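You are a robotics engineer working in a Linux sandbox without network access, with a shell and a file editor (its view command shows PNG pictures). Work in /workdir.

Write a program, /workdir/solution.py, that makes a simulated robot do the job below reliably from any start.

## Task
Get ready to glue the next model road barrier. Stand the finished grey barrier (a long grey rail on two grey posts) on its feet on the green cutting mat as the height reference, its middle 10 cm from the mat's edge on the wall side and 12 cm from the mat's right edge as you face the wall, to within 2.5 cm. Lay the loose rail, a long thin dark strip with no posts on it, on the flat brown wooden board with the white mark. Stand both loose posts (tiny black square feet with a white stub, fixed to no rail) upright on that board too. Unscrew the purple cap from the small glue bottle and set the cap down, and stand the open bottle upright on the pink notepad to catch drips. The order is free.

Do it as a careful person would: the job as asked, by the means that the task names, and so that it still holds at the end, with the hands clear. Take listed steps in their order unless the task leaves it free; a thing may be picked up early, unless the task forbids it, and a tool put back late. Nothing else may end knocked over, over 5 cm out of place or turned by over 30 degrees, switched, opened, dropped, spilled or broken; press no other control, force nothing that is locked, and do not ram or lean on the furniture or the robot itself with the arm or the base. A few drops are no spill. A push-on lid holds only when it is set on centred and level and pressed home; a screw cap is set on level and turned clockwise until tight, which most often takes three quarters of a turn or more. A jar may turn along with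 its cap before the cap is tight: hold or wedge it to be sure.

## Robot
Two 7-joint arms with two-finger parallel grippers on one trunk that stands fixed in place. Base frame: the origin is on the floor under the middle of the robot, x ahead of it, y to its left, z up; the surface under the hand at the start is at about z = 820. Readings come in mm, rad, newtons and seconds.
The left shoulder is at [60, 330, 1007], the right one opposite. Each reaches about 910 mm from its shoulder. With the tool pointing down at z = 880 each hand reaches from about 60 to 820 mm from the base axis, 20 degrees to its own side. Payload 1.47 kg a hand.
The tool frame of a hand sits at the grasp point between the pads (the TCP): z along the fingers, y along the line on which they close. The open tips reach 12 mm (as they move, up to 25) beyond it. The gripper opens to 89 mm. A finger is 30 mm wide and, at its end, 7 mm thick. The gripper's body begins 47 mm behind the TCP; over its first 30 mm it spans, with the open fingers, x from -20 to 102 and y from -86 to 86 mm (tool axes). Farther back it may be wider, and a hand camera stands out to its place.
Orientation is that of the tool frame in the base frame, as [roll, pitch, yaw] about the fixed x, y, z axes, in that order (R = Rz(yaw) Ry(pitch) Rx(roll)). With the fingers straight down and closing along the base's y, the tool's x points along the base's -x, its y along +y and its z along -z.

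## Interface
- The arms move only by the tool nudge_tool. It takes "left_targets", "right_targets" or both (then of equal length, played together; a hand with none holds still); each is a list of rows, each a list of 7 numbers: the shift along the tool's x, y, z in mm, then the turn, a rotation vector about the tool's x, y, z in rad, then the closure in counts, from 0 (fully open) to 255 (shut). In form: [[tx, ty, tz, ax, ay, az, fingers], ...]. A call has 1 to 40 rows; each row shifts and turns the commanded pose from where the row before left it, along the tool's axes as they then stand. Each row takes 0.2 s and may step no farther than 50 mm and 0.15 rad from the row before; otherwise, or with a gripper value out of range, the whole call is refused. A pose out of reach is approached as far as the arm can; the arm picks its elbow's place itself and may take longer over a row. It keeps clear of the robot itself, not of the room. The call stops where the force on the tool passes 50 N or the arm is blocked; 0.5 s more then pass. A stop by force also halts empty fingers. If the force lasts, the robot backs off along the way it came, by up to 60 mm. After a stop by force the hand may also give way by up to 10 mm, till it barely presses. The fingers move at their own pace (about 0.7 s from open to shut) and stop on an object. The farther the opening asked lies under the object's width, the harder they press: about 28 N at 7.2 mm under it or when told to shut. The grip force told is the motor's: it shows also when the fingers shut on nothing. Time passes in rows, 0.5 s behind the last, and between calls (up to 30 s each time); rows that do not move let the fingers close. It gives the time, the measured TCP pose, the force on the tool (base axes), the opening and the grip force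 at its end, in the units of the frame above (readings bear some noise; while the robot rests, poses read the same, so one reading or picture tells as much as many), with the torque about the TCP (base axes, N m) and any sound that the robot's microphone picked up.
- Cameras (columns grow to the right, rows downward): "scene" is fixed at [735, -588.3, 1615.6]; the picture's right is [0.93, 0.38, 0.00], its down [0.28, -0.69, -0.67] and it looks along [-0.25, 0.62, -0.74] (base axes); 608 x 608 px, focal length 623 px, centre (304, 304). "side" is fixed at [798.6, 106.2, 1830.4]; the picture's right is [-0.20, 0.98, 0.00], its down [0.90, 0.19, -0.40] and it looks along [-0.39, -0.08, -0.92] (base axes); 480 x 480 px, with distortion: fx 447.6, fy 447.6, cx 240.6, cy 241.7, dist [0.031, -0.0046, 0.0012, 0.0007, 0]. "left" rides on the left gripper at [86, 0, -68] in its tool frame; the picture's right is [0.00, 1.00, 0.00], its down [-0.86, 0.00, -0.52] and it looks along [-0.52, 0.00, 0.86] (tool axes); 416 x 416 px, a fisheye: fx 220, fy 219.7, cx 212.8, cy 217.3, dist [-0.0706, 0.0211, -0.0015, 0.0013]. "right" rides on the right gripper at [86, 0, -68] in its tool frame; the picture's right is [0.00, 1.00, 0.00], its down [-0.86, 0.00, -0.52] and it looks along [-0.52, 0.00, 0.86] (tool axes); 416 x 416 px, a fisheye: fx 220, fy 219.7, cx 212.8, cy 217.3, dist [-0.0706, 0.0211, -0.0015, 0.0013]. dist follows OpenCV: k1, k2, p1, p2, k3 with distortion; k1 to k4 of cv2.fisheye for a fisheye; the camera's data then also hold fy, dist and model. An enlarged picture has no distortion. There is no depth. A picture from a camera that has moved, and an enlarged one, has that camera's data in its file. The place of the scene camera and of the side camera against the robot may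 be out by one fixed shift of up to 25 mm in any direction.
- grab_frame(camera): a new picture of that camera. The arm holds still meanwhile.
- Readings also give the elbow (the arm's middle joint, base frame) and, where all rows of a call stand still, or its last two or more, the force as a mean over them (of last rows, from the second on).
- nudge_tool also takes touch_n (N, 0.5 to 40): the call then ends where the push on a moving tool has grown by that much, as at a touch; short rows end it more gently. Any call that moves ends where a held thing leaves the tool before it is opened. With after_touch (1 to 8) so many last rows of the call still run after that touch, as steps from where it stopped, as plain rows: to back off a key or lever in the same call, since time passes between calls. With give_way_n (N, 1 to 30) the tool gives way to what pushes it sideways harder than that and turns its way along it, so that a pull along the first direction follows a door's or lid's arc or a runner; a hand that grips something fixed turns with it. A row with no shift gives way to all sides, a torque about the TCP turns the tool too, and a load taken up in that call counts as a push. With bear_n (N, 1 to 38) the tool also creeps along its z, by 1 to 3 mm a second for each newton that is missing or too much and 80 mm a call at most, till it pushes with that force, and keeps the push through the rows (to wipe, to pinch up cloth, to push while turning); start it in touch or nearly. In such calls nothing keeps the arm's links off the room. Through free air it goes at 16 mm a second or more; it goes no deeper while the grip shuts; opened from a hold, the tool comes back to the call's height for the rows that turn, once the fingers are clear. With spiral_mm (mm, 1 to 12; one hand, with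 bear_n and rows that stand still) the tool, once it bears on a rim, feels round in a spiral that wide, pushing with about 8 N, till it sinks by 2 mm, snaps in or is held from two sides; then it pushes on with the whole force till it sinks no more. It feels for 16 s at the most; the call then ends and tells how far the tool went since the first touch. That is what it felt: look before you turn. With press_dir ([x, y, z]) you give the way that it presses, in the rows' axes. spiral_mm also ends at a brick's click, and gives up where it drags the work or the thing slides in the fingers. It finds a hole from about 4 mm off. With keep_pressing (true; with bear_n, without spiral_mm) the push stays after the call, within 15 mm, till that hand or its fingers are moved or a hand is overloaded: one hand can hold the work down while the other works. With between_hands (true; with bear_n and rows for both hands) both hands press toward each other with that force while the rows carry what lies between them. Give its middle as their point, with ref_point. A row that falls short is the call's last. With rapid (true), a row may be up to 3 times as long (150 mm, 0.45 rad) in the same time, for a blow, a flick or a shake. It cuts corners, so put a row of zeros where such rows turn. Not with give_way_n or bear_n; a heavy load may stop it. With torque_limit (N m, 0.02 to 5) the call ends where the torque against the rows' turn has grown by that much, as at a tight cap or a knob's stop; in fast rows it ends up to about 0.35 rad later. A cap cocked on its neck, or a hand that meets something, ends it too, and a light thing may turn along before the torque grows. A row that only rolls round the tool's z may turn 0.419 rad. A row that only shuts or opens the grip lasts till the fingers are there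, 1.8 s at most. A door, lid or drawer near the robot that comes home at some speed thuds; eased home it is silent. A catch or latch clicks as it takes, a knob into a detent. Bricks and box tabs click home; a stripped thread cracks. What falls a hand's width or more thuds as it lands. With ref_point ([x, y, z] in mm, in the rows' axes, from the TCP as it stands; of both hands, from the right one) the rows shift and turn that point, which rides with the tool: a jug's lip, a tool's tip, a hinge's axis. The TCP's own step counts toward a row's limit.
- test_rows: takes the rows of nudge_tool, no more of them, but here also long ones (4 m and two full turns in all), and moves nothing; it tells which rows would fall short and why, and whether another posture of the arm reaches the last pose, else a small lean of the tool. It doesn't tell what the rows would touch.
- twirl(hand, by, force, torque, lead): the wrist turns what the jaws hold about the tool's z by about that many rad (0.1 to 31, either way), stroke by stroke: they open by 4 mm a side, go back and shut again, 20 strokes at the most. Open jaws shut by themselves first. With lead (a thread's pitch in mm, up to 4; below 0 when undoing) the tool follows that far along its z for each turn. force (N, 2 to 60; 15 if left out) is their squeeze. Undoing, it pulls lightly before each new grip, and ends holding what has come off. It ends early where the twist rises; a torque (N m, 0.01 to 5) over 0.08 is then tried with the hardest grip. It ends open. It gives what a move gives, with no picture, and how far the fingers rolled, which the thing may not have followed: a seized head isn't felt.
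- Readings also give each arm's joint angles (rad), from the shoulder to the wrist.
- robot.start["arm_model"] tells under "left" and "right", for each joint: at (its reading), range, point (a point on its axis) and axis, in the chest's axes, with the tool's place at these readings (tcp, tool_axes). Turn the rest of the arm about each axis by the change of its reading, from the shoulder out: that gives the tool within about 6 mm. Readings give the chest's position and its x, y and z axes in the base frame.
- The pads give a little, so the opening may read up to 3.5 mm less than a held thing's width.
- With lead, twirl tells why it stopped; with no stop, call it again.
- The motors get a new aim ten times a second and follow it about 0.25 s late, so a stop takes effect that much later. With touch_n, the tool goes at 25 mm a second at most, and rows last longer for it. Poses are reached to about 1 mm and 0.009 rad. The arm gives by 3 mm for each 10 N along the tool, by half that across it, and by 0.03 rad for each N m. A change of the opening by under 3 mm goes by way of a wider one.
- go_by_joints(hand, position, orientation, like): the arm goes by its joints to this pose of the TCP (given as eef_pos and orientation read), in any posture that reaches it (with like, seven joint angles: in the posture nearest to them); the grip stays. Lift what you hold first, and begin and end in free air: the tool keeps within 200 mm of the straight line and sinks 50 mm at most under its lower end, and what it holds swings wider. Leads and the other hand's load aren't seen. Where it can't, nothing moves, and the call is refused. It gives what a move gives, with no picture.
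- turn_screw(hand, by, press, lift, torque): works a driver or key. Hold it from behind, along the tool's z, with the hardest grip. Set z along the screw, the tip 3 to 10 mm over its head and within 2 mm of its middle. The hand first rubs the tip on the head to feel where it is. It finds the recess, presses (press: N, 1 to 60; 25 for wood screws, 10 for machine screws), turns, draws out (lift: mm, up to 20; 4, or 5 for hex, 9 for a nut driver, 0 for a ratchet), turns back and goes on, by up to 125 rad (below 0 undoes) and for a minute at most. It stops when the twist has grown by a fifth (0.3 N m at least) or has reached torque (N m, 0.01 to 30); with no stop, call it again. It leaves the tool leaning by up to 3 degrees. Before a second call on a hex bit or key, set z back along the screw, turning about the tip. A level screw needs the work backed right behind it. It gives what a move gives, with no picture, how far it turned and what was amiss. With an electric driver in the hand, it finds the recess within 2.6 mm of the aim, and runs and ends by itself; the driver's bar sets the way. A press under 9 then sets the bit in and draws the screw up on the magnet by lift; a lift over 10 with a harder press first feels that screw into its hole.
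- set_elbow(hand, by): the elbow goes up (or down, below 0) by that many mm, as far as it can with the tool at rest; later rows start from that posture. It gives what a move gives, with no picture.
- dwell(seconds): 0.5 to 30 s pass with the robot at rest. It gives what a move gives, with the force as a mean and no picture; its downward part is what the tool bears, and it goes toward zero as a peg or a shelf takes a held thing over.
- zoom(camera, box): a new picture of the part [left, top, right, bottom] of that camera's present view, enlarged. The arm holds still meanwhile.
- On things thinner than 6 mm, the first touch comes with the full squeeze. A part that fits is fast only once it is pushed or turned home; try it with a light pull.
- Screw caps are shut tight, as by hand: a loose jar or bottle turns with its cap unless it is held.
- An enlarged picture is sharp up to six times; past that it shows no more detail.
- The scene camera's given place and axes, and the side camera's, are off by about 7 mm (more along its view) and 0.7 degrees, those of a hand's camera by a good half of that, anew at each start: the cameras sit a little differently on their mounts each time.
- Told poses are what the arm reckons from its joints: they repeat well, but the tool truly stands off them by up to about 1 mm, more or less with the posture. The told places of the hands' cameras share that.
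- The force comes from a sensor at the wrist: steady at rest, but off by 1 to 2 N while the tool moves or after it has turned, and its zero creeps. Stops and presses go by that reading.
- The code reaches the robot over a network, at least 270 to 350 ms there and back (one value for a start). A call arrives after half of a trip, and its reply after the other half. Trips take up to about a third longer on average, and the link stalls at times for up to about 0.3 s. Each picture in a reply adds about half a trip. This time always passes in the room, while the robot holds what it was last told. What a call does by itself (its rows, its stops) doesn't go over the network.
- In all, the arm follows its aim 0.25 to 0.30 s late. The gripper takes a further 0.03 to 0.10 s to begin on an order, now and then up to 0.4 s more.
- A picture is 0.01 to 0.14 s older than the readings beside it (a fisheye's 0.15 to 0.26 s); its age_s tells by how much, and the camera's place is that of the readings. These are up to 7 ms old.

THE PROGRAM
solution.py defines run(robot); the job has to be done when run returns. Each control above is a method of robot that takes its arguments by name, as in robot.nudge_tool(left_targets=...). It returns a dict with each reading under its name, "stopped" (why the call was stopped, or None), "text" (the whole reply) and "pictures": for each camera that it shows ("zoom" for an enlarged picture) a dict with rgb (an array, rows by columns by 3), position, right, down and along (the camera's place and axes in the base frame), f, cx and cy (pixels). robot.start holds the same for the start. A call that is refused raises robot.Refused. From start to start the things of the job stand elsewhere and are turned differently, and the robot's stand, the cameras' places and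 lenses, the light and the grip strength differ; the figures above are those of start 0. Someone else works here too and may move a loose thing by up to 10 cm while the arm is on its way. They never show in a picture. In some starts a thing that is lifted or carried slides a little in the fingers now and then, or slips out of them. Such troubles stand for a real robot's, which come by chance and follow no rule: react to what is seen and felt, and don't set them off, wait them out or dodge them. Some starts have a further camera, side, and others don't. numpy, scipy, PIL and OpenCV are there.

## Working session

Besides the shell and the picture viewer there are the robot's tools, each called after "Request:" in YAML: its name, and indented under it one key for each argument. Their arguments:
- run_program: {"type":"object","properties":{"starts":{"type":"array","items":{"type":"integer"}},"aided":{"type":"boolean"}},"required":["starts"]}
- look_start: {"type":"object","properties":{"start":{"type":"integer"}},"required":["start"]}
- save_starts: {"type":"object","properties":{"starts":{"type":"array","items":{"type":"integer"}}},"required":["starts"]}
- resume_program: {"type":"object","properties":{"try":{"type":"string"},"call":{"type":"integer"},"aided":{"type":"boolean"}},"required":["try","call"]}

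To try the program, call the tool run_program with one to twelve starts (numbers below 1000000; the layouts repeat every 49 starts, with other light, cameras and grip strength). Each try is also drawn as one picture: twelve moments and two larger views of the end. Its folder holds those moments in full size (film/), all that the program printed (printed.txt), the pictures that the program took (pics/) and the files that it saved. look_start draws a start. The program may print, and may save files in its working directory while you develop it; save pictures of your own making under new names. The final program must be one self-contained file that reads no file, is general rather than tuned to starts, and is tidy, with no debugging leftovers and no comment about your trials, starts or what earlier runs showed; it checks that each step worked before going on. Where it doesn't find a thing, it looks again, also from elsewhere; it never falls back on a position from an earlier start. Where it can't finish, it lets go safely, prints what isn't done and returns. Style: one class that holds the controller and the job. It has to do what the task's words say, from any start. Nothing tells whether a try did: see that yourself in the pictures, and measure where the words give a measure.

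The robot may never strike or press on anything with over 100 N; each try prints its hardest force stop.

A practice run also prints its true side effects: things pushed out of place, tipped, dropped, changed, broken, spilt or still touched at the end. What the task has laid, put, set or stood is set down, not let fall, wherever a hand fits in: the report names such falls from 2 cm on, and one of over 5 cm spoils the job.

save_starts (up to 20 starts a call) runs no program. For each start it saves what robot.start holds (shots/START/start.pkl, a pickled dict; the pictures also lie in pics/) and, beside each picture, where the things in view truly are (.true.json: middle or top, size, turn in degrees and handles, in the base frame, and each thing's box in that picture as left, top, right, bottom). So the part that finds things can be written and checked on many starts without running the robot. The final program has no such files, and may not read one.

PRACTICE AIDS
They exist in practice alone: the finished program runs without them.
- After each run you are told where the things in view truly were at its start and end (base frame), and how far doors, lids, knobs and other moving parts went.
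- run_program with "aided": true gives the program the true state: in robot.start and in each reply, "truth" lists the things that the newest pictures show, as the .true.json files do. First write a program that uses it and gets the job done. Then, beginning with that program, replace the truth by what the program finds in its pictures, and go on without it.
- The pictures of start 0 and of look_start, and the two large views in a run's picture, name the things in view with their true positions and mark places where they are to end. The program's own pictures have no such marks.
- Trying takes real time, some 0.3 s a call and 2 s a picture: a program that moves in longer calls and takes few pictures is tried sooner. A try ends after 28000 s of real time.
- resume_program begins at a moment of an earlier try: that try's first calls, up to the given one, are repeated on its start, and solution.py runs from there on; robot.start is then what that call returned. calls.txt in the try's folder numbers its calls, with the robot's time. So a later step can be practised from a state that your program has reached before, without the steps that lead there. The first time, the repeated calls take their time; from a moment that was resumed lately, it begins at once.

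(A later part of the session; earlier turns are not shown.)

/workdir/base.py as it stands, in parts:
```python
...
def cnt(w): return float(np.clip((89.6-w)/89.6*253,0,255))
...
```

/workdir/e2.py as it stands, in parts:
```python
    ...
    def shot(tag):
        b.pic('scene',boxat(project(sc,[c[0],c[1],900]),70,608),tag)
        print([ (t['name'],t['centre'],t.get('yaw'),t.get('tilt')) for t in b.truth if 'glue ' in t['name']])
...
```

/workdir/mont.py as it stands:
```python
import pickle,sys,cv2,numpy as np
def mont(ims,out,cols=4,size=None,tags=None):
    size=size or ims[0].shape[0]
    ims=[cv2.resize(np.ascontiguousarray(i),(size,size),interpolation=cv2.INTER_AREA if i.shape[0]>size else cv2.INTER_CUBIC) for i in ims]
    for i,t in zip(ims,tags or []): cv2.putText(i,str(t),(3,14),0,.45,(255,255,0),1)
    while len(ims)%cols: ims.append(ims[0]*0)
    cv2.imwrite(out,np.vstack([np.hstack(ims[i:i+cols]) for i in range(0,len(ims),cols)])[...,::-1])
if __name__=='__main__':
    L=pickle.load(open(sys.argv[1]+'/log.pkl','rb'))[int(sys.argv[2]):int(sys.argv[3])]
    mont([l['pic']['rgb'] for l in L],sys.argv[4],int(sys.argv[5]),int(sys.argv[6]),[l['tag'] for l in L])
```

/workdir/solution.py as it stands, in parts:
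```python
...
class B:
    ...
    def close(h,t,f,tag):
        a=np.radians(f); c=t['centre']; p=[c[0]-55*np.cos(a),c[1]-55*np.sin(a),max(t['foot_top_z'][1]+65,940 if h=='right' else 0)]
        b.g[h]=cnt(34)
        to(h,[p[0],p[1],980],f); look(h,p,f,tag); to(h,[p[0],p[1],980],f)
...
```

View /workdir/my/a.png

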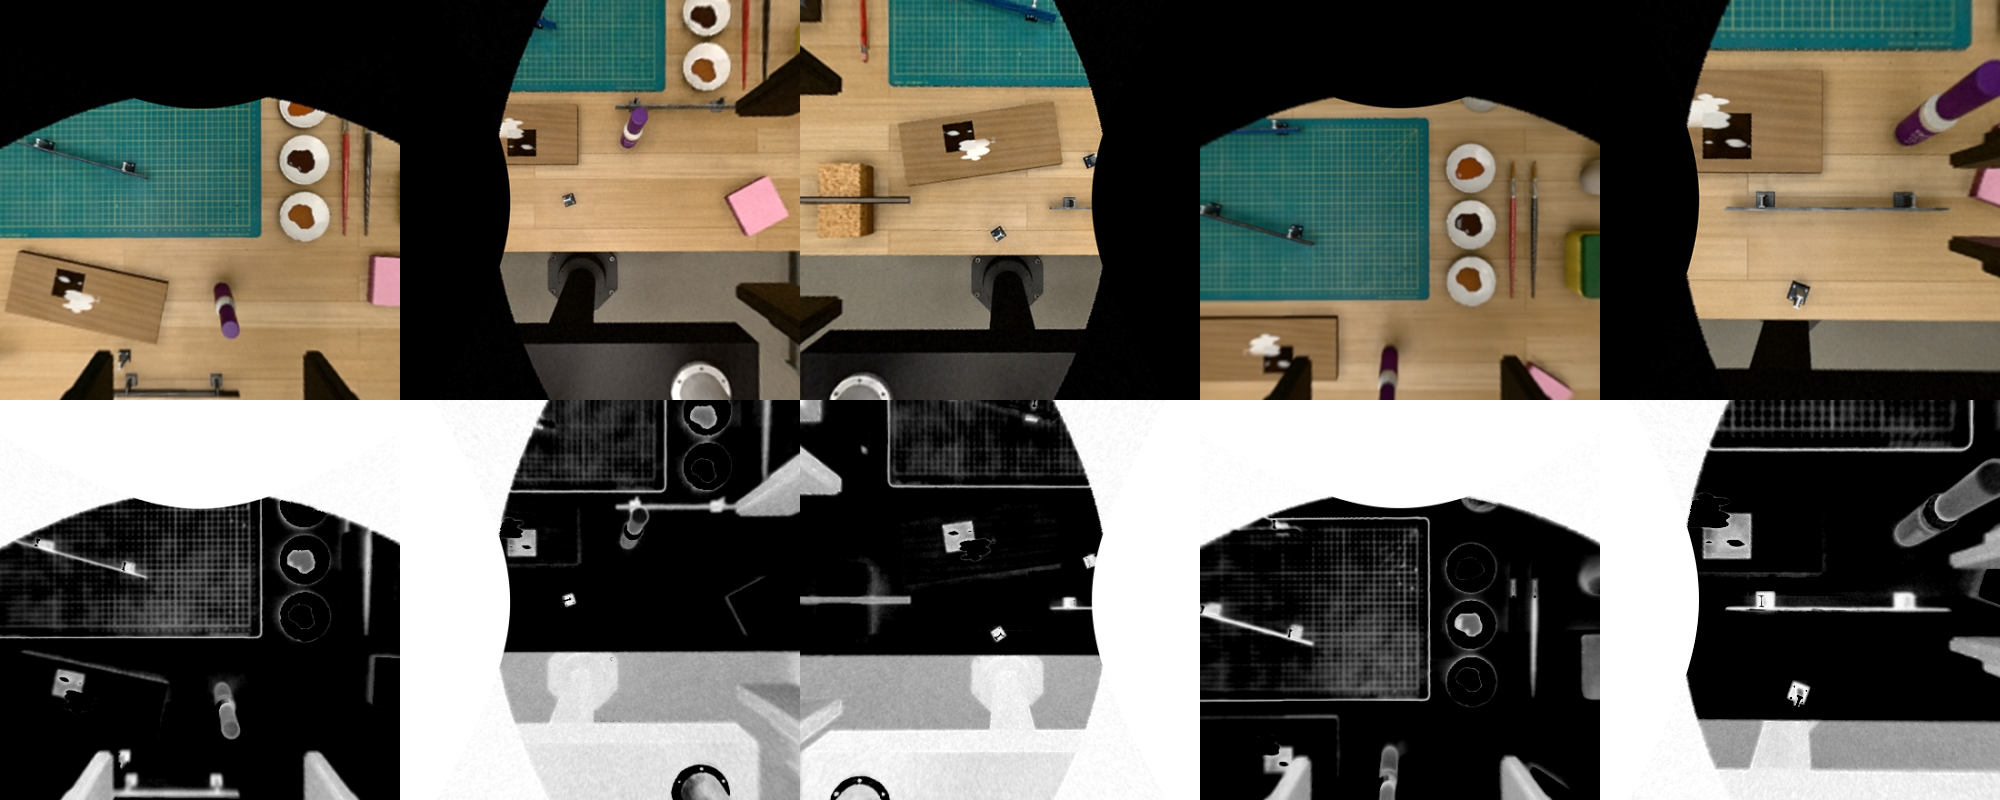

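```bash
cd /workdir; cat > main.py <<'E'
"""Lay out the parts for gluing a model road barrier and open the glue bottle.

Lengths are in mm and angles in degrees, in the base frame. A hand's pose is
[x, y, z, facing, tilt]: the pinch point between the finger ends, the heading of the hand's camera
side, and how far the fingers lean from straight down toward that heading. A thing's place is
[x, y, z, yaw], with z at its foot.
"""
from itertools import product
from types import SimpleNamespace

import cv2
import numpy as np
from scipy import ndimage, optimize
from scipy.spatial.transform import Rotation

TABLE = 820.0
TRAVEL = 1000.0
SHOULDER = {"left": np.array([60.0, 330.0, 1007.0]), "right": np.array([60.0, -330.0, 1007.0])}
PINCH = 14.0                              # from the TCP to the pinch point
TIP = 11.0                                # from the pinch point to the nearly shut finger ends
LENS = np.array([86.0, 0.0, -82.0])       # a hand's camera, from the pinch point in tool axes
WIDE = 89.0
PARK = {"left": [400, 400, 1030, 0, 10], "right": [400, -400, 1030, 0, 10]}
SURVEY = {"left": [[480, 150, 1020, -90, 10], [620, 120, 1020, -20, 15], [420, 240, 1020, 10, 10]],
          "right": [[460, -190, 1020, 90, 10], [680, -130, 1020, 10, 15], [420, -360, 1020, -10, 10]]}
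SECOND_SURVEY = {"left": [[330, 60, 1000, -45, 10], [520, 400, 1020, 20, 10]],
                 "right": [[330, -170, 1000, 45, 10], [520, -300, 1000, 0, 10], [380, -500, 1020, -30, 10]]}

VIEW_F, VIEW_C = 260.0, 370               # focal length and centre of a straight-down view
CELL = 4.0                                # of the height map
GRID = np.stack(np.meshgrid(np.arange(100, 1100, CELL), np.arange(-800, 700, CELL), indexing="ij"), -1)


def box(xs, ys, zs):
    return np.array(list(product(xs, ys, zs)), float)


def slab(length, width, low, high, x=0.0, y=0.0):
    return box((x - length / 2, x + length / 2), (y - width / 2, y + width / 2), (low, high))


def drum(radius, low, high, top_radius=None):
    turn = np.linspace(0, 2 * np.pi, 16, endpoint=False)
    return np.vstack([np.c_[r * np.cos(turn), r * np.sin(turn), np.full(16, z)]
                      for r, z in ((radius, low), (top_radius or radius, high))])


def model(colour, symmetry, least_score, *parts):
    """Convex parts whose outline shows in one colour channel and repeats every `symmetry` degrees."""
    points = np.vstack(parts)
    return SimpleNamespace(colour=colour, symmetry=symmetry, least_score=least_score, parts=parts,
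                           radius=np.hypot(points[:, 0], points[:, 1]).max(), height=points[:, 2].max())


BOTTLE_BODY = (drum(13.5, 3, 49), drum(13.5, 49, 56, 8))
MODELS = {
    "mat": model("green", 180, 0.7, slab(450, 300, 0, 3)),
    "board": model("brown", 180, 0.5, slab(250, 100, 0, 9)),
    "pad": model("pink", 90, 0.75, slab(76, 76, 0, 10)),
    "barrier": model("grey", 360, 0.7, slab(210, 3, 8, 19, y=-7),
                     *[slab(20, 20, 0, 3, x) for x in (-70, 70)], *[slab(5.5, 11, 3, 19, x) for x in (-70, 70)]),
    "rail": model("grey", 180, 0.7, slab(210, 10, 0, 3)),
    "post": model("grey", 90, 0.7, slab(20, 20, 0, 3), slab(7, 7, 3, 17)),
    "bottle": model("glue", 0, 0.7, *BOTTLE_BODY, drum(10, 56, 88)),
    "open bottle": model("glue", 0, 0.6, *BOTTLE_BODY, drum(7, 56, 65), drum(4, 65, 85, 1.5)),
    "cap": model("purple", 0, 0.7, drum(10, 0, 32)),
}
SURFACES = ("mat", "board", "pad")
POSTS = ("first post", "second post")


def heading(angle):
    return np.array([np.cos(np.radians(angle)), np.sin(np.radians(angle))])


def bearing(vector):
    return np.degrees(np.arctan2(vector[1], vector[0]))


def apart(a, b):
    return float(np.hypot(a[0] - b[0], a[1] - b[1]))


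def placed(points, at):
    """Points of a thing or hand, turned and shifted to the place `at` (or to each of many)."""
    points, at = np.asarray(points, float), np.asarray(at, float)[..., None, :]
    cos, sin = np.cos(np.radians(at[..., 3])), np.sin(np.radians(at[..., 3]))
    x, y, z = points.T
    return np.stack([at[..., 0] + cos * x - sin * y, at[..., 1] + sin * x + cos * y, at[..., 2] + z], -1)


def raised(pose, by):
    return np.asarray(pose, float) + [0, 0, by, 0, 0]


def tool_axes(facing, tilt):
    return Rotation.from_euler("yz", [-tilt, facing], degrees=True).as_matrix() * [1, -1, -1]


def hand_boxes(opening):
    """Fingers, links, body, camera and wrist as boxes about the pinch point, in tool axes."""
    y = opening / 2
    tip = np.sqrt(55 ** 2 - (y - 8.9) ** 2) - 55 + TIP
    finger = [box((-15, 15), (y, y + 7), (tip - 16, tip)), box((-15, 15), (y, y + 14), (tip - 36, tip - 16)),
              box((-16, 16), (min(y, 20), y + 24), (tip - 68, tip - 36)),
              box((-8, 8), (y, y + 46), (tip - 100, tip - 68))]
    return finger + [part * [1, -1, 1] for part in finger] + [
        box((-23, 23), (-50, 50), (-90, -61)), box((-34, 34), (-50, 50), (-155, -90)),
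        box((-55, -33), (-21, 21), (-139, -97)), box((76, 109), (-12, 12), (-110, -76)),
        box((-42, 42), (-42, 42), (-310, -155))]


def filled(part, spacing=6.0):
    """Points all through a part's bounding box."""
    return box(*[np.linspace(a, b, int((b - a) / spacing) + 2) for a, b in zip(part.min(0), part.max(0))])


def cells(points):
    index = np.rint((np.asarray(points)[..., :2] - GRID[0, 0]) / CELL).astype(int)
    return index[..., 0].clip(0, GRID.shape[0] - 1), index[..., 1].clip(0, GRID.shape[1] - 1)


def grown(image, radius):
    size = 2 * int(round(radius)) + 1
    return cv2.dilate(image, cv2.getStructuringElement(cv2.MORPH_ELLIPSE, (size, size)))


def ramp(value, zero, one):
    return np.clip((value - zero) / (one - zero), 0, 1)


class GluingSetup:
    """The controller and the job. A step that goes wrong raises RuntimeError and is tried anew."""

    def __init__(self, robot):
        self.robot = robot
        self.state = robot.start
        self.pose = {"left": np.array([0, 0, 0, -180.0, 0]), "right": np.array([0, 0, 0, 180.0, 0])}
        self.axes = {}
        self.opening = {hand: WIDE for hand in SHOULDER}
        self.held = {hand: None for hand in SHOULDER}
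        self.lens_error = {hand: np.zeros(6) for hand in SHOULDER}
        self.things = {}
        self.clutter = np.full(GRID.shape[:2], TABLE, np.float32)
        self.on_table = np.zeros(GRID.shape[:2], bool)
        for hand in SHOULDER:
            self.read_pose(hand)

    # ------------------------------------------------------------------ motion

    def measured(self, hand):
        axes = Rotation.from_euler("xyz", self.state[hand + "_orientation"]).as_matrix()
        return self.state[hand + "_eef_pos"] + PINCH * axes[:, 2], axes

    def read_pose(self, hand):
        """Take the measured pose for the commanded one."""
        point, axes = self.measured(hand)
        before = self.pose[hand][3]
        facing = before + (bearing(axes[:, 1]) + 90 - before + 180) % 360 - 180
        self.pose[hand] = np.r_[point, facing, np.degrees(np.arctan2(axes[2, 0], -axes[2, 2]))]
        self.axes[hand] = axes

    def closure(self, hand):
        return float(np.clip(255 - 2.87 * self.opening[hand], 0, 255))

    def width(self, hand):
        return self.state[hand + "_grip_width"]

    def move(self, hand, *waypoints, step=40.0, turn=7.5, touch=None):
        """Go through the poses, `step` mm and `turn` degrees a row at most. True if a touch ended it."""
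        pose, axes, rows = self.pose[hand], self.axes[hand], []
        for goal in np.array(waypoints, float):
            count = max(1, np.linalg.norm((goal - pose)[:3]) / step, np.linalg.norm((goal - pose)[3:]) / turn)
            for after in np.linspace(pose, goal, int(np.ceil(count)) + 1)[1:]:
                turned = tool_axes(*after[3:])
                rows.append(np.r_[axes.T @ (after - pose)[:3], Rotation.from_matrix(axes.T @ turned).as_rotvec(),
                                  self.closure(hand)].tolist())
                pose, axes = after, turned
        options = {"touch_n": touch} if touch else {}
        self.pose[hand] = (self.pose[hand] + pose) / 2
        for first in range(0, len(rows), 40):
            self.state = self.robot.nudge_tool(**{hand + "_targets": rows[first:first + 40]}, **options)
            if self.state["stopped"]:
                self.read_pose(hand)
                if touch and "as was asked" in self.state["stopped"]:
                    return True
                raise RuntimeError(self.state["stopped"])
        self.pose[hand], self.axes[hand] = pose, axes
        if np.linalg.norm(self.measured(hand)[0] - pose[:3]) > 8:
            self.read_pose(hand)
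            raise RuntimeError(f"the {hand} hand fell short of its aim")
        return False

    def grip(self, hand, opening):
        self.opening[hand] = opening
        self.state = self.robot.nudge_tool(**{hand + "_targets": [[0] * 6 + [self.closure(hand)]] * 2})
        return self.width(hand)

    def rise(self, hand, height=TRAVEL):
        if self.pose[hand][2] < height - 1:
            self.move(hand, raised(self.pose[hand], height - self.pose[hand][2]))

    def fly(self, hand, pose):
        """Take the empty hand to a pose over the top of everything."""
        self.read_pose(hand)
        start, end = self.pose[hand].copy(), np.array(pose, float)
        way = np.linspace(start, end, 12)
        heights = self.height_map(margin=30)
        safe = max(at[2] + self.lift_needed(self.hand_points(at[4], WIDE), at, heights) for at in way) + 15
        start[2], end[2] = np.maximum([start[2], end[2]], min(safe, TRAVEL + 20))
        self.move(hand, start, end, pose)

    def use(self, hand):
        """Park the other hand out of this one's way."""
        other = "left" if hand == "right" else "right"
        if apart(self.pose[other], PARK[other]) > 5:
            self.rise(other)
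            self.move(other, PARK[other])

    @staticmethod
    def reaches(hand, pose):
        along = tool_axes(*pose[3:])[:, 2]
        wrist = pose[:3] - 261 * along - SHOULDER[hand]
        stretch = np.hypot(np.linalg.norm(np.cross(wrist, along)) - 76, wrist @ along)
        return 200 < stretch < 632 and abs(pose[3] - bearing(wrist)) < 140

    def feel_down(self, hand, lowest):
        """Lower the hand till it or its load rests on something. False if nothing was met."""
        free = self.state[hand + "_ft_force"][2]
        for _ in range(3):
            if not self.move(hand, raised(self.pose[hand], lowest - self.pose[hand][2]), step=1.0, touch=2.5):
                return self.state[hand + "_ft_force"][2] - free > 1.5
            if self.pose[hand][2] < lowest + 7 or self.state[hand + "_ft_force"][2] - free > 1:
                break
        return True

    # ------------------------------------------------------------------ pictures

    def snapshot(self, hand, picture=None):
        if picture is None:
            picture = self.robot.grab_frame(camera=hand)["pictures"][hand]
        point, axes = self.measured(hand)
        own = [point + filled(part, 10) @ axes.T for part in hand_boxes(self.width(hand))[:10]]
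        return SimpleNamespace(hand=hand, picture=picture, own=own)

    @staticmethod
    def camera(shot, error):
        """Place and axes (as columns) of a picture's camera, given its error on the mount."""
        axes = np.array([shot.picture[key] for key in ("right", "down", "along")]).T
        return shot.picture["position"] + axes @ error[:3], axes @ Rotation.from_rotvec(error[3:]).as_matrix()

    @staticmethod
    def lens_pixels(picture, rays):
        """Where rays, given in the camera's axes, fall in its fisheye picture."""
        off_axis = np.maximum(np.hypot(rays[..., 0], rays[..., 1]), 1e-9)
        angle = np.arctan2(off_axis, rays[..., 2])
        scale = angle * np.polyval([*picture["dist"][::-1], 1], np.minimum(angle, 1.4) ** 2) / off_axis
        return (rays[..., :2] * scale[..., None] * [picture["f"], picture["fy"]]
                + [picture["cx"] - 0.5, picture["cy"] - 0.5]).astype(np.float32)

    def view(self, shot):
        """A hand's picture as if taken straight down, split into colour channels that run from 0 to 1."""
        picture = shot.picture
        eye, axes = self.camera(shot, self.lens_error[shot.hand])
        usable = np.ones(picture["rgb"].shape[:2], np.uint8)
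        for part in shot.own:
            outline = self.lens_pixels(picture, (part - eye) @ axes).astype(np.int32)
            cv2.fillConvexPoly(usable, cv2.convexHull(outline), 0)
        usable = 1 - grown(1 - usable, 8)
        rows, columns = np.mgrid[-VIEW_C:VIEW_C, -VIEW_C:VIEW_C]
        rays = np.stack([columns, rows, np.full(rows.shape, -VIEW_F)], -1) @ axes
        source = self.lens_pixels(picture, rays)
        seen = cv2.remap(usable, source, None, cv2.INTER_NEAREST) & (rays[..., 2] > 0.47 * np.linalg.norm(rays, axis=2))
        seen = grown(1 - seen, 3) == 0
        rgb = cv2.remap(np.ascontiguousarray(picture["rgb"]), source, None, cv2.INTER_CUBIC).astype(np.float32)

        # The bench's wood sets the white balance and the brightness.
        r, g, b = np.moveaxis(rgb, 2, 0)
        wood = seen & (g < 0.9 * r) & (g > 0.68 * r) & (b < 0.78 * g) & (b > 0.55 * g) & (r > 70)
        if wood.sum() > 500:
            rgb *= [1, 0.8, 0.55] / np.percentile(rgb[wood], 70, axis=0)
        else:
            rgb /= 190
        r, g, b = np.moveaxis(rgb, 2, 0)
        value = rgb.max(2)
        chroma = value - rgb.min(2)
        level = value + 0.05
        purple = np.minimum(ramp((np.minimum(r, b) - g) / level, -0.1, 0.25), ramp(g / level, 0.66, 0.56))
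        white = np.minimum(ramp(chroma / level, 0.28, 0.16), ramp(value, 0.5, 0.7))
        channels = {
            "green": ramp((g - r) / level, -0.15, 0.3),
            "brown": np.minimum(ramp(r, 1.0, 0.65), ramp(g - r, 0.08, 0.0)),
            "pink": np.minimum(ramp((b - g) / level, -0.2, 0.05), ramp((r - np.maximum(g, b)) / level, 0.05, 0.12)),
            "grey": np.minimum(ramp(chroma, 0.36, 0.08), ramp(value, 1.0, 0.65)),
            "purple": purple,
            "glue": np.maximum(purple, white),
            "white": white,
        }
        return SimpleNamespace(shot=shot, eye=eye, seen=seen, rgb=rgb, channels=channels)

    @staticmethod
    def pixels(view, points):
        offset = points - view.eye
        return VIEW_C + VIEW_F * offset[..., :2] / np.maximum(-offset[..., 2:], 20)

    def sample(self, view, image, points):
        """The image's values at those of the points that the view shows, and which those are."""
        column, row = np.rint(self.pixels(view, points)).astype(int).clip(0, 2 * VIEW_C - 1).T
        shown = view.seen[row, column] & (np.minimum(row, column) > 0) & (np.maximum(row, column) < 2 * VIEW_C - 1)
        return image[row[shown], column[shown]], shown

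    # ------------------------------------------------------------------ finding things

    def silhouette(self, view, kind, at, scale=1.0):
        """A thing's outline in a view, the band in which it is compared, and their top left pixel."""
        outlines = [scale * self.pixels(view, placed(part, at)) for part in MODELS[kind].parts]
        rim = int(np.clip(6 * scale * VIEW_F / max(view.eye[2] - at[2], 20), 3, 12))
        corner = np.floor(np.vstack(outlines).min(0)).astype(int) - rim - 1
        size = np.ceil(np.vstack(outlines).max(0)).astype(int) + rim + 2 - corner
        image = np.zeros(size[::-1], np.uint8)
        for outline in outlines:
            cv2.fillConvexPoly(image, cv2.convexHull(((outline - corner) * 16).astype(np.int32)), 255, cv2.LINE_AA, 4)
        band = cv2.morphologyEx(image, cv2.MORPH_GRADIENT, np.ones((2 * rim + 1,) * 2, np.uint8)) > 127
        return image, band, corner

    def agreement(self, view, kind, at):
        """Correlation of a thing's outline with a view, and the share of the outline in sight."""
        image, band, corner = self.silhouette(view, kind, at)
        low, high = corner.clip(0, 2 * VIEW_C), (corner + image.shape[::-1]).clip(0, 2 * VIEW_C)
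        if (high <= low).any():
            return 0.0, 0.0
        window = np.s_[low[1]:high[1], low[0]:high[0]]
        inner = np.s_[low[1] - corner[1]:high[1] - corner[1], low[0] - corner[0]:high[0] - corner[0]]
        shown = band[inner] & view.seen[window]
        if shown.sum() < 30:
            return 0.0, 0.0
        drawn, found = image[inner][shown] / 255, view.channels[MODELS[kind].colour][window][shown]
        covariance = np.mean((drawn - drawn.mean()) * found)
        return covariance / np.sqrt((drawn.var() + 1e-3) * (found.var() + 4e-3)), shown.sum() / band.sum()

    def fit(self, views, kind, at, stride=3.0):
        """Refine a thing's place till its outline agrees best with the views."""
        shape = MODELS[kind]
        at = np.array(at, float)
        moves = [[1, 0, 0, 0], [0, 1, 0, 0]]
        if shape.symmetry:
            moves.append([0, 0, 0, np.degrees(1 / shape.radius)])
        if kind == "rail":
            sight = views[0].eye - at[:3]
            moves.append([*(3 * sight / sight[2]), 0])
        moves = np.array(moves, float)

        def misfit(amounts):
            if np.abs(amounts).max() > 25:
                return 1.0
            scores, shares = np.array([self.agreement(view, kind, at + amounts @ moves) for view in views]).T
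            return -(scores @ shares) / (shares.sum() + 1e-6)

        simplex = stride * np.vstack([np.zeros(len(moves)), np.eye(len(moves))])
        best = optimize.minimize(misfit, simplex[0], method="Nelder-Mead",
                                 options={"initial_simplex": simplex, "xatol": 0.15, "fatol": 2e-3, "maxfev": 160})
        at += best.x @ moves
        share = max(self.agreement(view, kind, at)[1] for view in views)
        return SimpleNamespace(kind=kind, at=at, score=-best.fun, share=share)

    def guesses(self, view, kind, near=None, count=5):
        """Rough places of a kind of thing, from sliding and turning its outline over a view."""
        shape = MODELS[kind]
        foot = TABLE if near is None else near[2]
        depth = view.eye[2] - foot
        scale = min(1.0, depth / VIEW_F / max(shape.radius / 42, 1.5))
        colour = "purple" if shape.colour == "glue" else shape.colour
        image = np.where(view.seen, view.channels[colour], 0.3).astype(np.float32)
        image = cv2.resize(image, None, fx=scale, fy=scale, interpolation=cv2.INTER_AREA)
        yaws = np.arange(0, max(shape.symmetry, 1), 3 if shape.radius > 80 else 15)
        responses = []
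        for yaw in yaws:
            drawn, band, corner = self.silhouette(view, kind, [*view.eye[:2], foot, yaw], scale)
            kernel = (band * (drawn - drawn[band].mean())).astype(np.float32)
            anchor = tuple(int(round(scale * VIEW_C - c)) for c in corner)
            responses.append(cv2.filter2D(image, -1, 2 * kernel / np.abs(kernel).sum(), anchor=anchor))
        best, best_yaw = np.max(responses, 0), yaws[np.argmax(responses, 0)]
        peaks = np.argwhere((best == ndimage.maximum_filter(best, 11)) & (best > 0.15))
        levels = [part[:, 2].mean() for part in shape.parts[::2]] if colour == "purple" else [0.0]
        places = []
        for row, column in sorted(peaks, key=lambda peak: -best[tuple(peak)]):
            slope = ((np.array([column, row]) + 0.5) / scale - 0.5 - VIEW_C) / VIEW_F
            spot = view.eye[:2] + slope * depth
            z = foot if kind in SURFACES or kind == "rail" else self.ground(spot)
            for level in levels:
                at = np.r_[view.eye[:2] + slope * (view.eye[2] - z - level), z, best_yaw[row, column]]
                if near is None or apart(at, near) < 140:
                    places.append(at)
        return places[:count * len(levels)]

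    def genuine(self, view, thing):
        """Tell a thing from others of like outline by its colours and by what adjoins it."""
        def values(image, xs, ys, z):
            return self.sample(view, image, placed(box(xs, ys, [z]), thing.at))[0]

        grey = view.channels["grey"]
        if thing.kind == "board":
            mark = values(view.channels["white"], np.arange(-40, 41, 4), np.arange(-28, 29, 4), 9)
            return len(mark) < 200 or mark.mean() > 0.05
        if thing.kind == "barrier":
            feet = [values(view.rgb, x + np.r_[-8:9:2], np.r_[-2:9:2], 3) for x in (-70, 70)]
            tints = [np.median(foot, 0) for foot in feet if len(foot) > 25]
            rail = values(view.rgb, np.arange(-100, 101, 5), [-7], 14)
            tints += [np.median(rail, 0)] if len(rail) else []
            return len(tints) > 1 and all(t.min() > 0.2 and np.ptp(t) < 0.33 * t.max() for t in tints)
        if thing.kind == "rail":
            sides = [values(grey, x + np.r_[-7:8:2], side * np.r_[8:13], 0) for x in (-70, 70) for side in (-1, 1)]
            return sum(len(side) > 0 and side.mean() > 0.6 for side in sides) < 2
        if thing.kind == "post":
            ring = self.sample(view, grey, placed([[*(r * heading(a)), 3] for r in (24, 28) for a in range(0, 360, 4)],
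                                                  thing.at))[0]
            foot = values(view.rgb, np.r_[-9:10], np.r_[-9:10], 3).max(1, initial=0)
            return len(foot) > 100 and np.percentile(foot, 15) < 0.3 and len(ring) > 0
        return True

    def detect(self, view, kind, near=None, least_share=0.6):
        """The things of a kind that a view shows, best first."""
        starts = self.guesses(view, kind, near, 2 if kind in SURFACES else 8 if kind == "post" else 4)
        found = [self.fit([view], kind, at) for at in starts + ([] if near is None else [near])]
        return sorted((thing for thing in found if thing.score > MODELS[kind].least_score
                       and thing.share > least_share and self.genuine(view, thing)), key=lambda thing: -thing.score)
E
cat > dev.py <<'E'


import pickle as _pk, time as _time
class _Proxy:
    def __init__(s, r):
        s.r = r; s.start = r.start; s.Refused = r.Refused; s.log = [('start', {}, r.start)]; s.f = open('trace.txt', 'w')
    def __getattr__(s, n):
        def call(**k):
            o = getattr(s.r, n)(**k); s.log.append((n, k, o))
            h = 'left' if 'left_targets' in k or k.get('camera') == 'left' else 'right'
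            if n == 'nudge_tool':
                print(len(s.log) - 1, o['time_s'], h, len(k[h + '_targets']), 'touch' if 'touch_n' in k else '', o[h + '_eef_pos'], 'F', o[h + '_ft_force'], 'w', o[h + '_grip_width'], o[h + '_grasp_force'], 'q', np.round(o[h + '_joint angles'], 1).tolist(), o['stopped'] or '',
                      [l for l in o['text'].split('\n') if not l.startswith(('left_', 'right_', 'time_s', 'chest', 'left joints', 'right joints', 'stopped'))] or '', file=s.f)
            else: print(len(s.log) - 1, n, k, file=s.f)
            return o
        return call
    def save(s):
        s.f.close(); _pk.dump(s.log, open('log.pkl', 'wb'))
_run = run
def run(robot):
    p = _Proxy(robot)
    try: _run(p)
    finally: p.save()
E
cat > e4.py <<'E'

def run(robot):
    j=GluingSetup(robot)
    for h in ('left','right'):
        j.use(h)
        for p in SURVEY[h]+SECOND_SURVEY[h]: j.move(h,p); j.snapshot(h)
E
cat main.py e4.py dev.py > solution.py
```

```text
(no output)
```

Request:
run_program:
  starts: [1,2,3,9,13,19]
  aided: true

```text
start 1: the program ran to its end; ended at 44 s after 24 calls; force stops 0; side effects: none; picture: runs/005_start1/film.png
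truly, at the start (base frame, mm): grey model barrier middle [431.0, -81.0, 829.0], turned -90.0 degrees; cutting mat middle [815.0, 0.0, 821.0], turned -90.0 degrees; barrier rail middle [480.0, 280.0, 852.0], turned -90.0 degrees; diorama base board middle [570.0, 59.0, 824.0], turned 78.0 degrees; super glue bottle middle [580.0, -160.0, 862.0], turned -90.0 degrees; sticky notes middle [596.0, -437.0, 825.0], turned -94.0 degrees; barrier post middle [426.0, 56.0, 829.0], turned -65.0 degrees; barrier post middle [470.0, 0.0, 829.0], turned -90.0 degrees; super glue cap middle [580.0, -160.0, 892.0], turned -90.0 degrees; sanding block middle [480.0, 280.0, 835.0], turned 0.0 degrees; pigment dish middle [700.0, -290.0, 826.0], turned -90.0 degrees
truly, at the end (base frame, mm): grey model barrier middle [431.0, -81.0, 829.0], turned -90.0 degrees; cutting mat middle [815.0, 0.0, 821.0], turned -90.0 degrees; barrier rail middle [480.0, 280.0, 852.0], turned -90.0 degrees; diorama base board middle [570.0, 59.0, 824.0], turned 78.0 degrees; super glue bottle middle [580.0, -160.0, 862.0], turned -90.0 degrees; sticky notes middle [596.0, -437.0, 825.0], turned -94.0 degrees; barrier post middle [426.0, 56.0, 829.0], turned -65.0 degrees; barrier post middle [470.0, 0.0, 829.0], turned -90.0 degrees; sanding block middle [480.0, 280.0, 835.0], turned 0.0 degrees; primer spray button middle [730.0, -585.0, 972.0], slid to -0.0 (shut 0.0, open 3.0); rusty model barrier middle [700.0, 460.0, 829.0], turned -90.0 degrees; primer can middle [730.0, -585.0, 891.0], turned -90.0 degrees; scouring sponge middle [730.0, -480.0, 836.0]; super glue cap middle [580.0, -160.0, 892.0], turned -90.0 degrees; pigment dish middle [700.0, -290.0, 826.0], turned -90.0 degrees
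truly, parts that move: primer spray button slides from 0 (shut) to 3 (open) mm: -0 at the start, -0 to -0 on the way, -0 at the end; height gauge head slides from 0 (shut) to 95 (open) mm: 60 at the start, 60 to 60 on the way, 60 at the end

start 2: the program ran to its end; ended at 49 s after 24 calls; force stops 0; side effects: none; picture: runs/005_start2/film.png
truly, at the start (base frame, mm): grey model barrier middle [364.0, -155.0, 829.0], turned -90.0 degrees; cutting mat middle [715.0, 0.0, 821.0], turned -90.0 degrees; barrier rail middle [380.0, 280.0, 852.0], turned -90.0 degrees; diorama base board middle [490.0, 50.0, 824.0], turned -90.0 degrees; super glue bottle middle [480.0, -160.0, 862.0], turned -90.0 degrees; sticky notes middle [460.0, -260.0, 825.0], turned -168.0 degrees; barrier post middle [314.0, 82.0, 829.0], turned -95.0 degrees; barrier post middle [315.0, -52.0, 829.0], turned -125.0 degrees; super glue cap middle [480.0, -160.0, 892.0], turned -90.0 degrees; sanding block middle [380.0, 280.0, 835.0], turned 0.0 degrees; glued barrier rail middle [690.0, 59.0, 836.0], turned -106.0 degrees; glued barrier post middle [680.0, -9.0, 832.0], turned -100.0 degrees; pigment dish middle [600.0, -290.0, 826.0], turned -90.0 degrees; glued barrier post middle [716.0, 125.0, 832.0], turned -106.0 degrees; pencil middle [690.0, 265.0, 824.0], turned 2.0 degrees
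truly, at the end (base frame, mm): grey model barrier middle [364.0, -155.0, 829.0], turned -90.0 degrees; cutting mat middle [715.0, 0.0, 821.0], turned -90.0 degrees; barrier rail middle [380.0, 280.0, 852.0], turned -90.0 degrees; diorama base board middle [490.0, 50.0, 824.0], turned -90.0 degrees; super glue bottle middle [480.0, -160.0, 862.0], turned -90.0 degrees; sticky notes middle [460.0, -260.0, 825.0], turned -168.0 degrees; barrier post middle [314.0, 82.0, 829.0], turned -95.0 degrees; barrier post middle [315.0, -52.0, 829.0], turned -125.0 degrees; sanding block middle [380.0, 280.0, 835.0], turned 0.0 degrees; rusty model barrier middle [600.0, 460.0, 829.0], turned -90.0 degrees; primer can middle [630.0, -585.0, 891.0], turned -90.0 degrees; scouring sponge middle [630.0, -480.0, 836.0]; pigment dish middle [600.0, -290.0, 826.0], turned -90.0 degrees; height gauge head middle [757.0, 455.0, 945.0], slid to 60.0 (shut 0.0, open 95.0); super glue cap middle [480.0, -160.0, 892.0], turned -90.0 degrees; pencil middle [690.0, 265.0, 824.0], turned 2.0 degrees
truly, parts that move: primer spray button slides from 0 (shut) to 3 (open) mm: -0 at the start, -0 to -0 on the way, -0 at the end; height gauge head slides from 0 (shut) to 95 (open) mm: 60 at the start, 60 to 60 on the way, 60 at the end

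start 3: the program ran to its end; ended at 46 s after 24 calls; force stops 0; side effects: none; picture: runs/005_start3/film.png
truly, at the start (base frame, mm): grey model barrier middle [317.0, -162.0, 829.0], turned -90.0 degrees; cutting mat middle [715.0, 50.0, 821.0], turned -90.0 degrees; barrier rail middle [380.0, 330.0, 852.0], turned -90.0 degrees; diorama base board middle [490.0, 100.0, 824.0], turned -90.0 degrees; super glue bottle middle [480.0, -110.0, 862.0], turned -90.0 degrees; sticky notes middle [412.0, -349.0, 825.0], turned -34.0 degrees; barrier post middle [328.0, 97.0, 829.0], turned -12.0 degrees; barrier post middle [396.0, 46.0, 829.0], turned -155.0 degrees; super glue cap middle [480.0, -110.0, 892.0], turned -90.0 degrees; pigment dish middle [600.0, -240.0, 826.0], turned -90.0 degrees; sanding block middle [380.0, 330.0, 835.0], turned 0.0 degrees; primer spray button middle [630.0, -535.0, 972.0], slid to -0.0 (shut 0.0, open 3.0); scouring sponge middle [630.0, -430.0, 836.0]; brown paint dish middle [690.0, -240.0, 826.0], turned -90.0 degrees; red paint brush middle [680.0, -310.0, 825.0], turned 0.0 degrees; black pigment brush middle [680.0, -345.0, 825.0], turned 0.0 degrees
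truly, at the end (base frame, mm): grey model barrier middle [317.0, -162.0, 829.0], turned -90.0 degrees; cutting mat middle [715.0, 50.0, 821.0], turned -90.0 degrees; barrier rail middle [380.0, 330.0, 852.0], turned -90.0 degrees; diorama base board middle [490.0, 100.0, 824.0], turned -90.0 degrees; super glue bottle middle [480.0, -110.0, 862.0], turned -90.0 degrees; sticky notes middle [412.0, -349.0, 825.0], turned -34.0 degrees; barrier post middle [328.0, 97.0, 829.0], turned -12.0 degrees; barrier post middle [396.0, 46.0, 829.0], turned -155.0 degrees; sanding block middle [380.0, 330.0, 835.0], turned 0.0 degrees; primer can middle [630.0, -535.0, 891.0], turned -90.0 degrees; rusty model barrier middle [600.0, 510.0, 829.0], turned -90.0 degrees; scouring sponge middle [630.0, -430.0, 836.0]; pencil middle [690.0, 315.0, 824.0], turned 2.0 degrees; height gauge head middle [757.0, 505.0, 945.0], slid to 60.0 (shut 0.0, open 95.0); pigment dish middle [600.0, -240.0, 826.0], turned -90.0 degrees; black pigment brush middle [680.0, -345.0, 825.0], turned 0.0 degrees
truly, parts that move: primer spray button slides from 0 (shut) to 3 (open) mm: -0 at the start, -0 to -0 on the way, -0 at the end; height gauge head slides from 0 (shut) to 95 (open) mm: 60 at the start, 60 to 60 on the way, 60 at the end

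start 9: the program ran to its end; ended at 45 s after 24 calls; force stops 0; side effects: none; picture: runs/005_start9/film.png
truly, at the start (base frame, mm): grey model barrier middle [640.0, -243.0, 829.0], turned -90.0 degrees; cutting mat middle [815.0, 0.0, 821.0], turned -90.0 degrees; barrier rail middle [480.0, 280.0, 852.0], turned -90.0 degrees; diorama base board middle [590.0, 50.0, 824.0], turned -90.0 degrees; super glue bottle middle [580.0, -160.0, 862.0], turned -90.0 degrees; sticky notes middle [469.0, -377.0, 825.0], turned -62.0 degrees; barrier post middle [450.0, 105.0, 829.0], turned -38.0 degrees; barrier post middle [480.0, -59.0, 829.0], turned 19.0 degrees; super glue cap middle [580.0, -160.0, 892.0], turned -90.0 degrees; sanding block middle [480.0, 280.0, 835.0], turned 0.0 degrees
truly, at the end (base frame, mm): grey model barrier middle [640.0, -243.0, 829.0], turned -90.0 degrees; cutting mat middle [815.0, 0.0, 821.0], turned -90.0 degrees; barrier rail middle [480.0, 280.0, 852.0], turned -90.0 degrees; diorama base board middle [590.0, 50.0, 824.0], turned -90.0 degrees; super glue bottle middle [580.0, -160.0, 862.0], turned -90.0 degrees; sticky notes middle [469.0, -377.0, 825.0], turned -62.0 degrees; barrier post middle [450.0, 105.0, 829.0], turned -38.0 degrees; barrier post middle [480.0, -59.0, 829.0], turned 19.0 degrees; sanding block middle [480.0, 280.0, 835.0], turned 0.0 degrees; rusty model barrier middle [700.0, 460.0, 829.0], turned -90.0 degrees; primer can middle [730.0, -585.0, 891.0], turned -90.0 degrees; scouring sponge middle [730.0, -480.0, 836.0]; super glue cap middle [580.0, -160.0, 892.0], turned -90.0 degrees; pigment dish middle [700.0, -290.0, 826.0], turned -90.0 degrees
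truly, parts that move: primer spray button slides from 0 (shut) to 3 (open) mm: -0 at the start, -0 to -0 on the way, -0 at the end; height gauge head slides from 0 (shut) to 95 (open) mm: 60 at the start, 60 to 60 on the way, 60 at the end

start 13: the program ran to its end; ended at 47 s after 24 calls; force stops 0; side effects: none; picture: runs/005_start13/film.png
truly, at the start (base frame, mm): grey model barrier middle [462.0, -88.0, 829.0], turned -90.0 degrees; cutting mat middle [765.0, 0.0, 821.0], turned -90.0 degrees; barrier rail middle [430.0, 280.0, 852.0], turned -90.0 degrees; diorama base board middle [540.0, 50.0, 824.0], turned -90.0 degrees; super glue bottle middle [530.0, -160.0, 862.0], turned -90.0 degrees; sticky notes middle [491.0, -272.0, 825.0], turned -19.0 degrees; barrier post middle [390.0, 76.0, 829.0], turned 75.0 degrees; barrier post middle [369.0, -52.0, 829.0], turned 70.0 degrees; super glue cap middle [530.0, -160.0, 892.0], turned -90.0 degrees; sanding block middle [430.0, 280.0, 835.0], turned 0.0 degrees
truly, at the end (base frame, mm): grey model barrier middle [462.0, -88.0, 829.0], turned -90.0 degrees; cutting mat middle [765.0, 0.0, 821.0], turned -90.0 degrees; barrier rail middle [430.0, 280.0, 852.0], turned -90.0 degrees; diorama base board middle [540.0, 50.0, 824.0], turned -90.0 degrees; super glue bottle middle [530.0, -160.0, 862.0], turned -90.0 degrees; sticky notes middle [491.0, -272.0, 825.0], turned -19.0 degrees; barrier post middle [390.0, 76.0, 829.0], turned 75.0 degrees; barrier post middle [369.0, -52.0, 829.0], turned 70.0 degrees; sanding block middle [430.0, 280.0, 835.0], turned 0.0 degrees; primer spray button middle [680.0, -585.0, 972.0], slid to -0.0 (shut 0.0, open 3.0); rusty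 model barrier middle [650.0, 460.0, 829.0], turned -90.0 degrees; primer can middle [680.0, -585.0, 891.0], turned -90.0 degrees; scouring sponge middle [680.0, -480.0, 836.0]; super glue cap middle [530.0, -160.0, 892.0], turned -90.0 degrees; pigment dish middle [650.0, -290.0, 826.0], turned -90.0 degrees; height gauge head middle [807.0, 455.0, 945.0], slid to 60.0 (shut 0.0, open 95.0)
truly, parts that move: primer spray button slides from 0 (shut) to 3 (open) mm: -0 at the start, -0 to -0 on the way, -0 at the end; height gauge head slides from 0 (shut) to 95 (open) mm: 60 at the start, 60 to 60 on the way, 60 at the end

start 19: the program ran to its end; ended at 47 s after 24 calls; force stops 0; side effects: none; picture: runs/005_start19/film.png
truly, at the start (base frame, mm): grey model barrier middle [433.0, -300.0, 829.0], turned -90.0 degrees; cutting mat middle [815.0, -50.0, 821.0], turned -90.0 degrees; barrier rail middle [480.0, 230.0, 852.0], turned -90.0 degrees; diorama base board middle [596.0, 21.0, 824.0], turned 90.0 degrees; super glue bottle middle [580.0, -210.0, 862.0], turned -90.0 degrees; sticky notes middle [536.0, -469.0, 825.0], turned -2.0 degrees; barrier post middle [513.0, -16.0, 829.0], turned -41.0 degrees; barrier post middle [434.0, -58.0, 829.0], turned 65.0 degrees; super glue cap middle [580.0, -210.0, 892.0], turned -90.0 degrees; sanding block middle [480.0, 230.0, 835.0], turned 0.0 degrees; pigment dish middle [700.0, -340.0, 826.0], turned -90.0 degrees
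truly, at the end (base frame, mm): grey model barrier middle [433.0, -300.0, 829.0], turned -90.0 degrees; cutting mat middle [815.0, -50.0, 821.0], turned -90.0 degrees; barrier rail middle [480.0, 230.0, 852.0], turned -90.0 degrees; diorama base board middle [596.0, 21.0, 824.0], turned 90.0 degrees; super glue bottle middle [580.0, -210.0, 862.0], turned -90.0 degrees; sticky notes middle [536.0, -469.0, 825.0], turned -2.0 degrees; barrier post middle [513.0, -16.0, 829.0], turned -41.0 degrees; barrier post middle [434.0, -58.0, 829.0], turned 65.0 degrees; sanding block middle [480.0, 230.0, 835.0], turned 0.0 degrees; rusty model barrier middle [700.0, 410.0, 829.0], turned -90.0 degrees; super glue cap middle [580.0, -210.0, 892.0], turned -90.0 degrees; primer spray button middle [730.0, -635.0, 972.0], slid to -0.0 (shut 0.0, open 3.0); primer can middle [730.0, -635.0, 891.0], turned -90.0 degrees; scouring sponge middle [730.0, -530.0, 836.0]; pigment dish middle [700.0, -340.0, 826.0], turned -90.0 degrees
truly, parts that move: primer spray button slides from 0 (shut) to 3 (open) mm: -0 at the start, -0 to -0 on the way, -0 at the end; height gauge head slides from 0 (shut) to 95 (open) mm: 60 at the start, 60 to 60 on the way, 60 at the end
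```

```bash
cd /workdir; cat > off.py <<'E'
"""offline helpers: load a run's log as shots"""
import pickle,sys,time,glob,numpy as np,cv2
from types import SimpleNamespace
import main as M
from mont import mont
np.set_printoptions(precision=1,suppress=True,linewidth=200)
NAME={'mat':'cutting mat','board':'diorama base board','pad':'sticky notes','barrier':'grey model barrier','rail':'barrier rail','post':'barrier post','bottle':'super glue bottle','open bottle':'super glue bottle','cap':'super glue cap'}
def load(run):
    L=pickle.load(open(run+'/log.pkl','rb'));j=M.GluingSetup(SimpleNamespace(start=L[0][2]));shots=[]
    for h in('left','right'):
        s=j.snapshot(h,L[0][2]['pictures'][h]);s.truth=L[0][2].get('truth',[]);s.n=0;shots.append(s)
    for i,(n,k,o) in enumerate(L):
        if 'left_eef_pos' in o: j.state=o
        if n=='grab_frame' and k['camera'] in('left','right'):
            s=j.snapshot(k['camera'],o['pictures'][k['camera']]);s.truth=o.get('truth',[]);s.n=i;shots.append(s)
    return j,shots,L
def err(t,truth):
    c=[x for x in truth if x['name']==NAME[t.kind]]
    if not c: return np.array([999.,999])
    return min((t.at[:2]-x['centre'][:2] for x in c),key=np.linalg.norm)
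def draw(j,v,things,chan=None):
    im=(np.clip(v.rgb*190,0,255) if chan is None else np.repeat(v.channels[chan][...,None]*255,3,2)).astype('u1');im[~v.seen]=im[~v.seen]//2+np.uint8([0,0,60])
    for t in things:
        for p in M.MODELS[t.kind].parts:
            cv2.polylines(im,[cv2.convexHull((j.pixels(v,M.placed(p,t.at))*16).astype('i4'))],True,(255,0,0),1,cv2.LINE_AA,4)
    return im
E
cat > t1.py <<'E'
from off import *
from collections import defaultdict
S=defaultdict(list);F=defaultdict(list);T=defaultdict(float)
for run in sorted(glob.glob(sys.argv[1])):
    j,shots,L=load(run);truth=shots[0].truth;cnt=defaultdict(int)
    for i,s in enumerate(shots):
        t0=time.time();v=j.view(s);T['view']+=time.time()-t0
        for kind in('mat','board','pad','barrier','rail','post','bottle'):
            t0=time.time();fs=j.detect(v,kind,least_share=.35 if kind=='mat' else .7);T[kind]+=time.time()-t0;seen=[]
            for t in fs:
                if any(M.apart(t.at,a)<15 for a in seen): continue
                seen.append(t.at);e=np.linalg.norm(err(t,truth))
                if e<16: S[kind].append(t.score);cnt[kind]+=1
                else: F[kind].append((round(float(t.score),2),run[-2:],i,t.at.round().astype(int).tolist()))
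    print(run,dict(cnt))
for k in S: print(k,np.percentile(S[k],[0,10,50,90,100]).round(2).tolist(),'\n   false',len(F[k]),sorted(F[k])[::-1][:7])
print(dict(T))
E
python t1.py 'runs/005*'
```

```text
Traceback (most recent call last):
  File "/workdir/t1.py", line 9, in <module>
    t0=time.time();fs=j.detect(v,kind,least_share=.35 if kind=='mat' else .7);T[kind]+=time.time()-t0;seen=[]
                      ~~~~~~~~^^^^^^^^^^^^^^^^^^^^^^^^^^^^^^^^^^^^^^^^^^^^^^^
  File "/workdir/main.py", line 423, in detect
    starts = self.guesses(view, kind, near, 2 if kind in SURFACES else 8 if kind == "post" else 4)
  File "/workdir/main.py", line 389, in guesses
    z = foot if kind in SURFACES or kind == "rail" else self.ground(spot)
                                                        ^^^^^^^^^^^
AttributeError: 'GluingSetup' object has no attribute 'ground'
```

```bash
cd /workdir; cat >> main.py <<'E'

    # ------------------------------------------------------------------ the bench as known

    @staticmethod
    def covers(surface, point, margin=0.0):
        """Whether the point lies over a flat thing, at least `margin` from its edges."""
        local = placed([[*(point[:2] - surface.at[:2]), 0]], [0, 0, 0, -surface.at[3]])[0]
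        return (np.abs(local[:2]) < MODELS[surface.kind].parts[0].max(0)[:2] - margin).all()

    def ground(self, point):
        return TABLE + max((MODELS[name].height for name in SURFACES
                            if name in self.things and self.covers(self.things[name], point)), default=0)
E
python t1.py 'runs/005*'
```

```text
runs/005_start1 {'board': 7, 'post': 15, 'barrier': 8, 'bottle': 4, 'mat': 3, 'rail': 2, 'pad': 3}
runs/005_start13 {'mat': 4, 'board': 7, 'pad': 7, 'barrier': 8, 'post': 10, 'rail': 1, 'bottle': 2}
runs/005_start19 {'board': 7, 'pad': 5, 'barrier': 7, 'rail': 3, 'post': 18, 'bottle': 6, 'mat': 3}
runs/005_start2 {'mat': 7, 'board': 6, 'pad': 7, 'rail': 2, 'post': 9, 'bottle': 6, 'barrier': 5}
runs/005_start3 {'board': 6, 'pad': 7, 'barrier': 5, 'rail': 2, 'mat': 6, 'post': 12, 'bottle': 4}
runs/005_start9 {'mat': 4, 'board': 6, 'pad': 4, 'rail': 4, 'post': 12, 'barrier': 3, 'bottle': 2}
board [0.65, 0.7, 0.77, 0.84, 0.86] 
   false 27 [(0.61, 't9', 8, [606, 46, 820, 90]), (0.59, 't3', 0, [242, 517, 820, 90]), (0.57, 't1', 6, [340, 660, 820, 90]), (0.56, 't9', 6, [345, 367, 820, 90]), (0.56, '13', 9, [290, -347, 820, 90]), (0.55, 't9', 7, [344, -3, 820, 90]), (0.55, 't3', 12, [237, -437, 820, 90])]
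post [0.7, 0.73, 0.78, 0.84, 0.86] 
   false 89 [(0.86, '19', 9, [435, -372, 820, 86]), (0.86, '13', 2, [457, -17, 820, 0]), (0.85, 't2', 10, [368, -228, 820, -1]), (0.84, 't3', 10, [315, -96, 820, 1]), (0.84, 't1', 4, [432, -9, 820, 3]), (0.84, 't1', 2, [434, -10, 820, 1]), (0.84, '19', 7, [434, -227, 820, 4])]
barrier [0.74, 0.78, 0.86, 0.89, 0.91] 
   false 1 [(0.7, 't3', 4, [367, 335, 820, 90])]
bottle [0.7, 0.71, 0.75, 0.79, 0.82] 
   false 1 [(0.8, '13', 3, [520, -176, 820, 0])]
mat [0.71, 0.76, 0.89, 0.97, 0.98] 
   false 12 [(0.97, 't3', 6, [791, 129, 820, 0]), (0.96, 't3', 7, [794, -26, 820, 0]), (0.91, '19', 2, [897, 23, 820, 0]), (0.85, '13', 7, [839, -76, 820, 0]), (0.82, 't2', 7, [799, -74, 820, 0]), (0.8, 't2', 4, [794, 76, 820, 0]), (0.8, '13', 0, [852, 80, 820, 0])]
rail [0.75, 0.82, 0.86, 0.9, 0.92] 
   false 26 [(0.91, '19', 2, [486, 255, 816, 90]), (0.89, '13', 4, [421, 265, 819, 90]), (0.88, '13', 2, [418, 295, 821, 90]), (0.87, 't1', 2, [484, 321, 813, 90]), (0.87, '13', 5, [431, 308, 815, 90]), (0.86, '13', 2, [418, 318, 823, 90]), (0.84, 't2', 4, [366, 299, 816, 90])]
pad [0.77, 0.82, 0.9, 0.95, 0.96] 
   false 0 []
{'view': 7.156177520751953, 'mat': 9.982012271881104, 'board': 16.421656131744385, 'pad': 7.0152199268341064, 'barrier': 54.830127239227295, 'rail': 27.50848364830017, 'post': 10.94560980796814, 'bottle': 4.135667562484741}
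```

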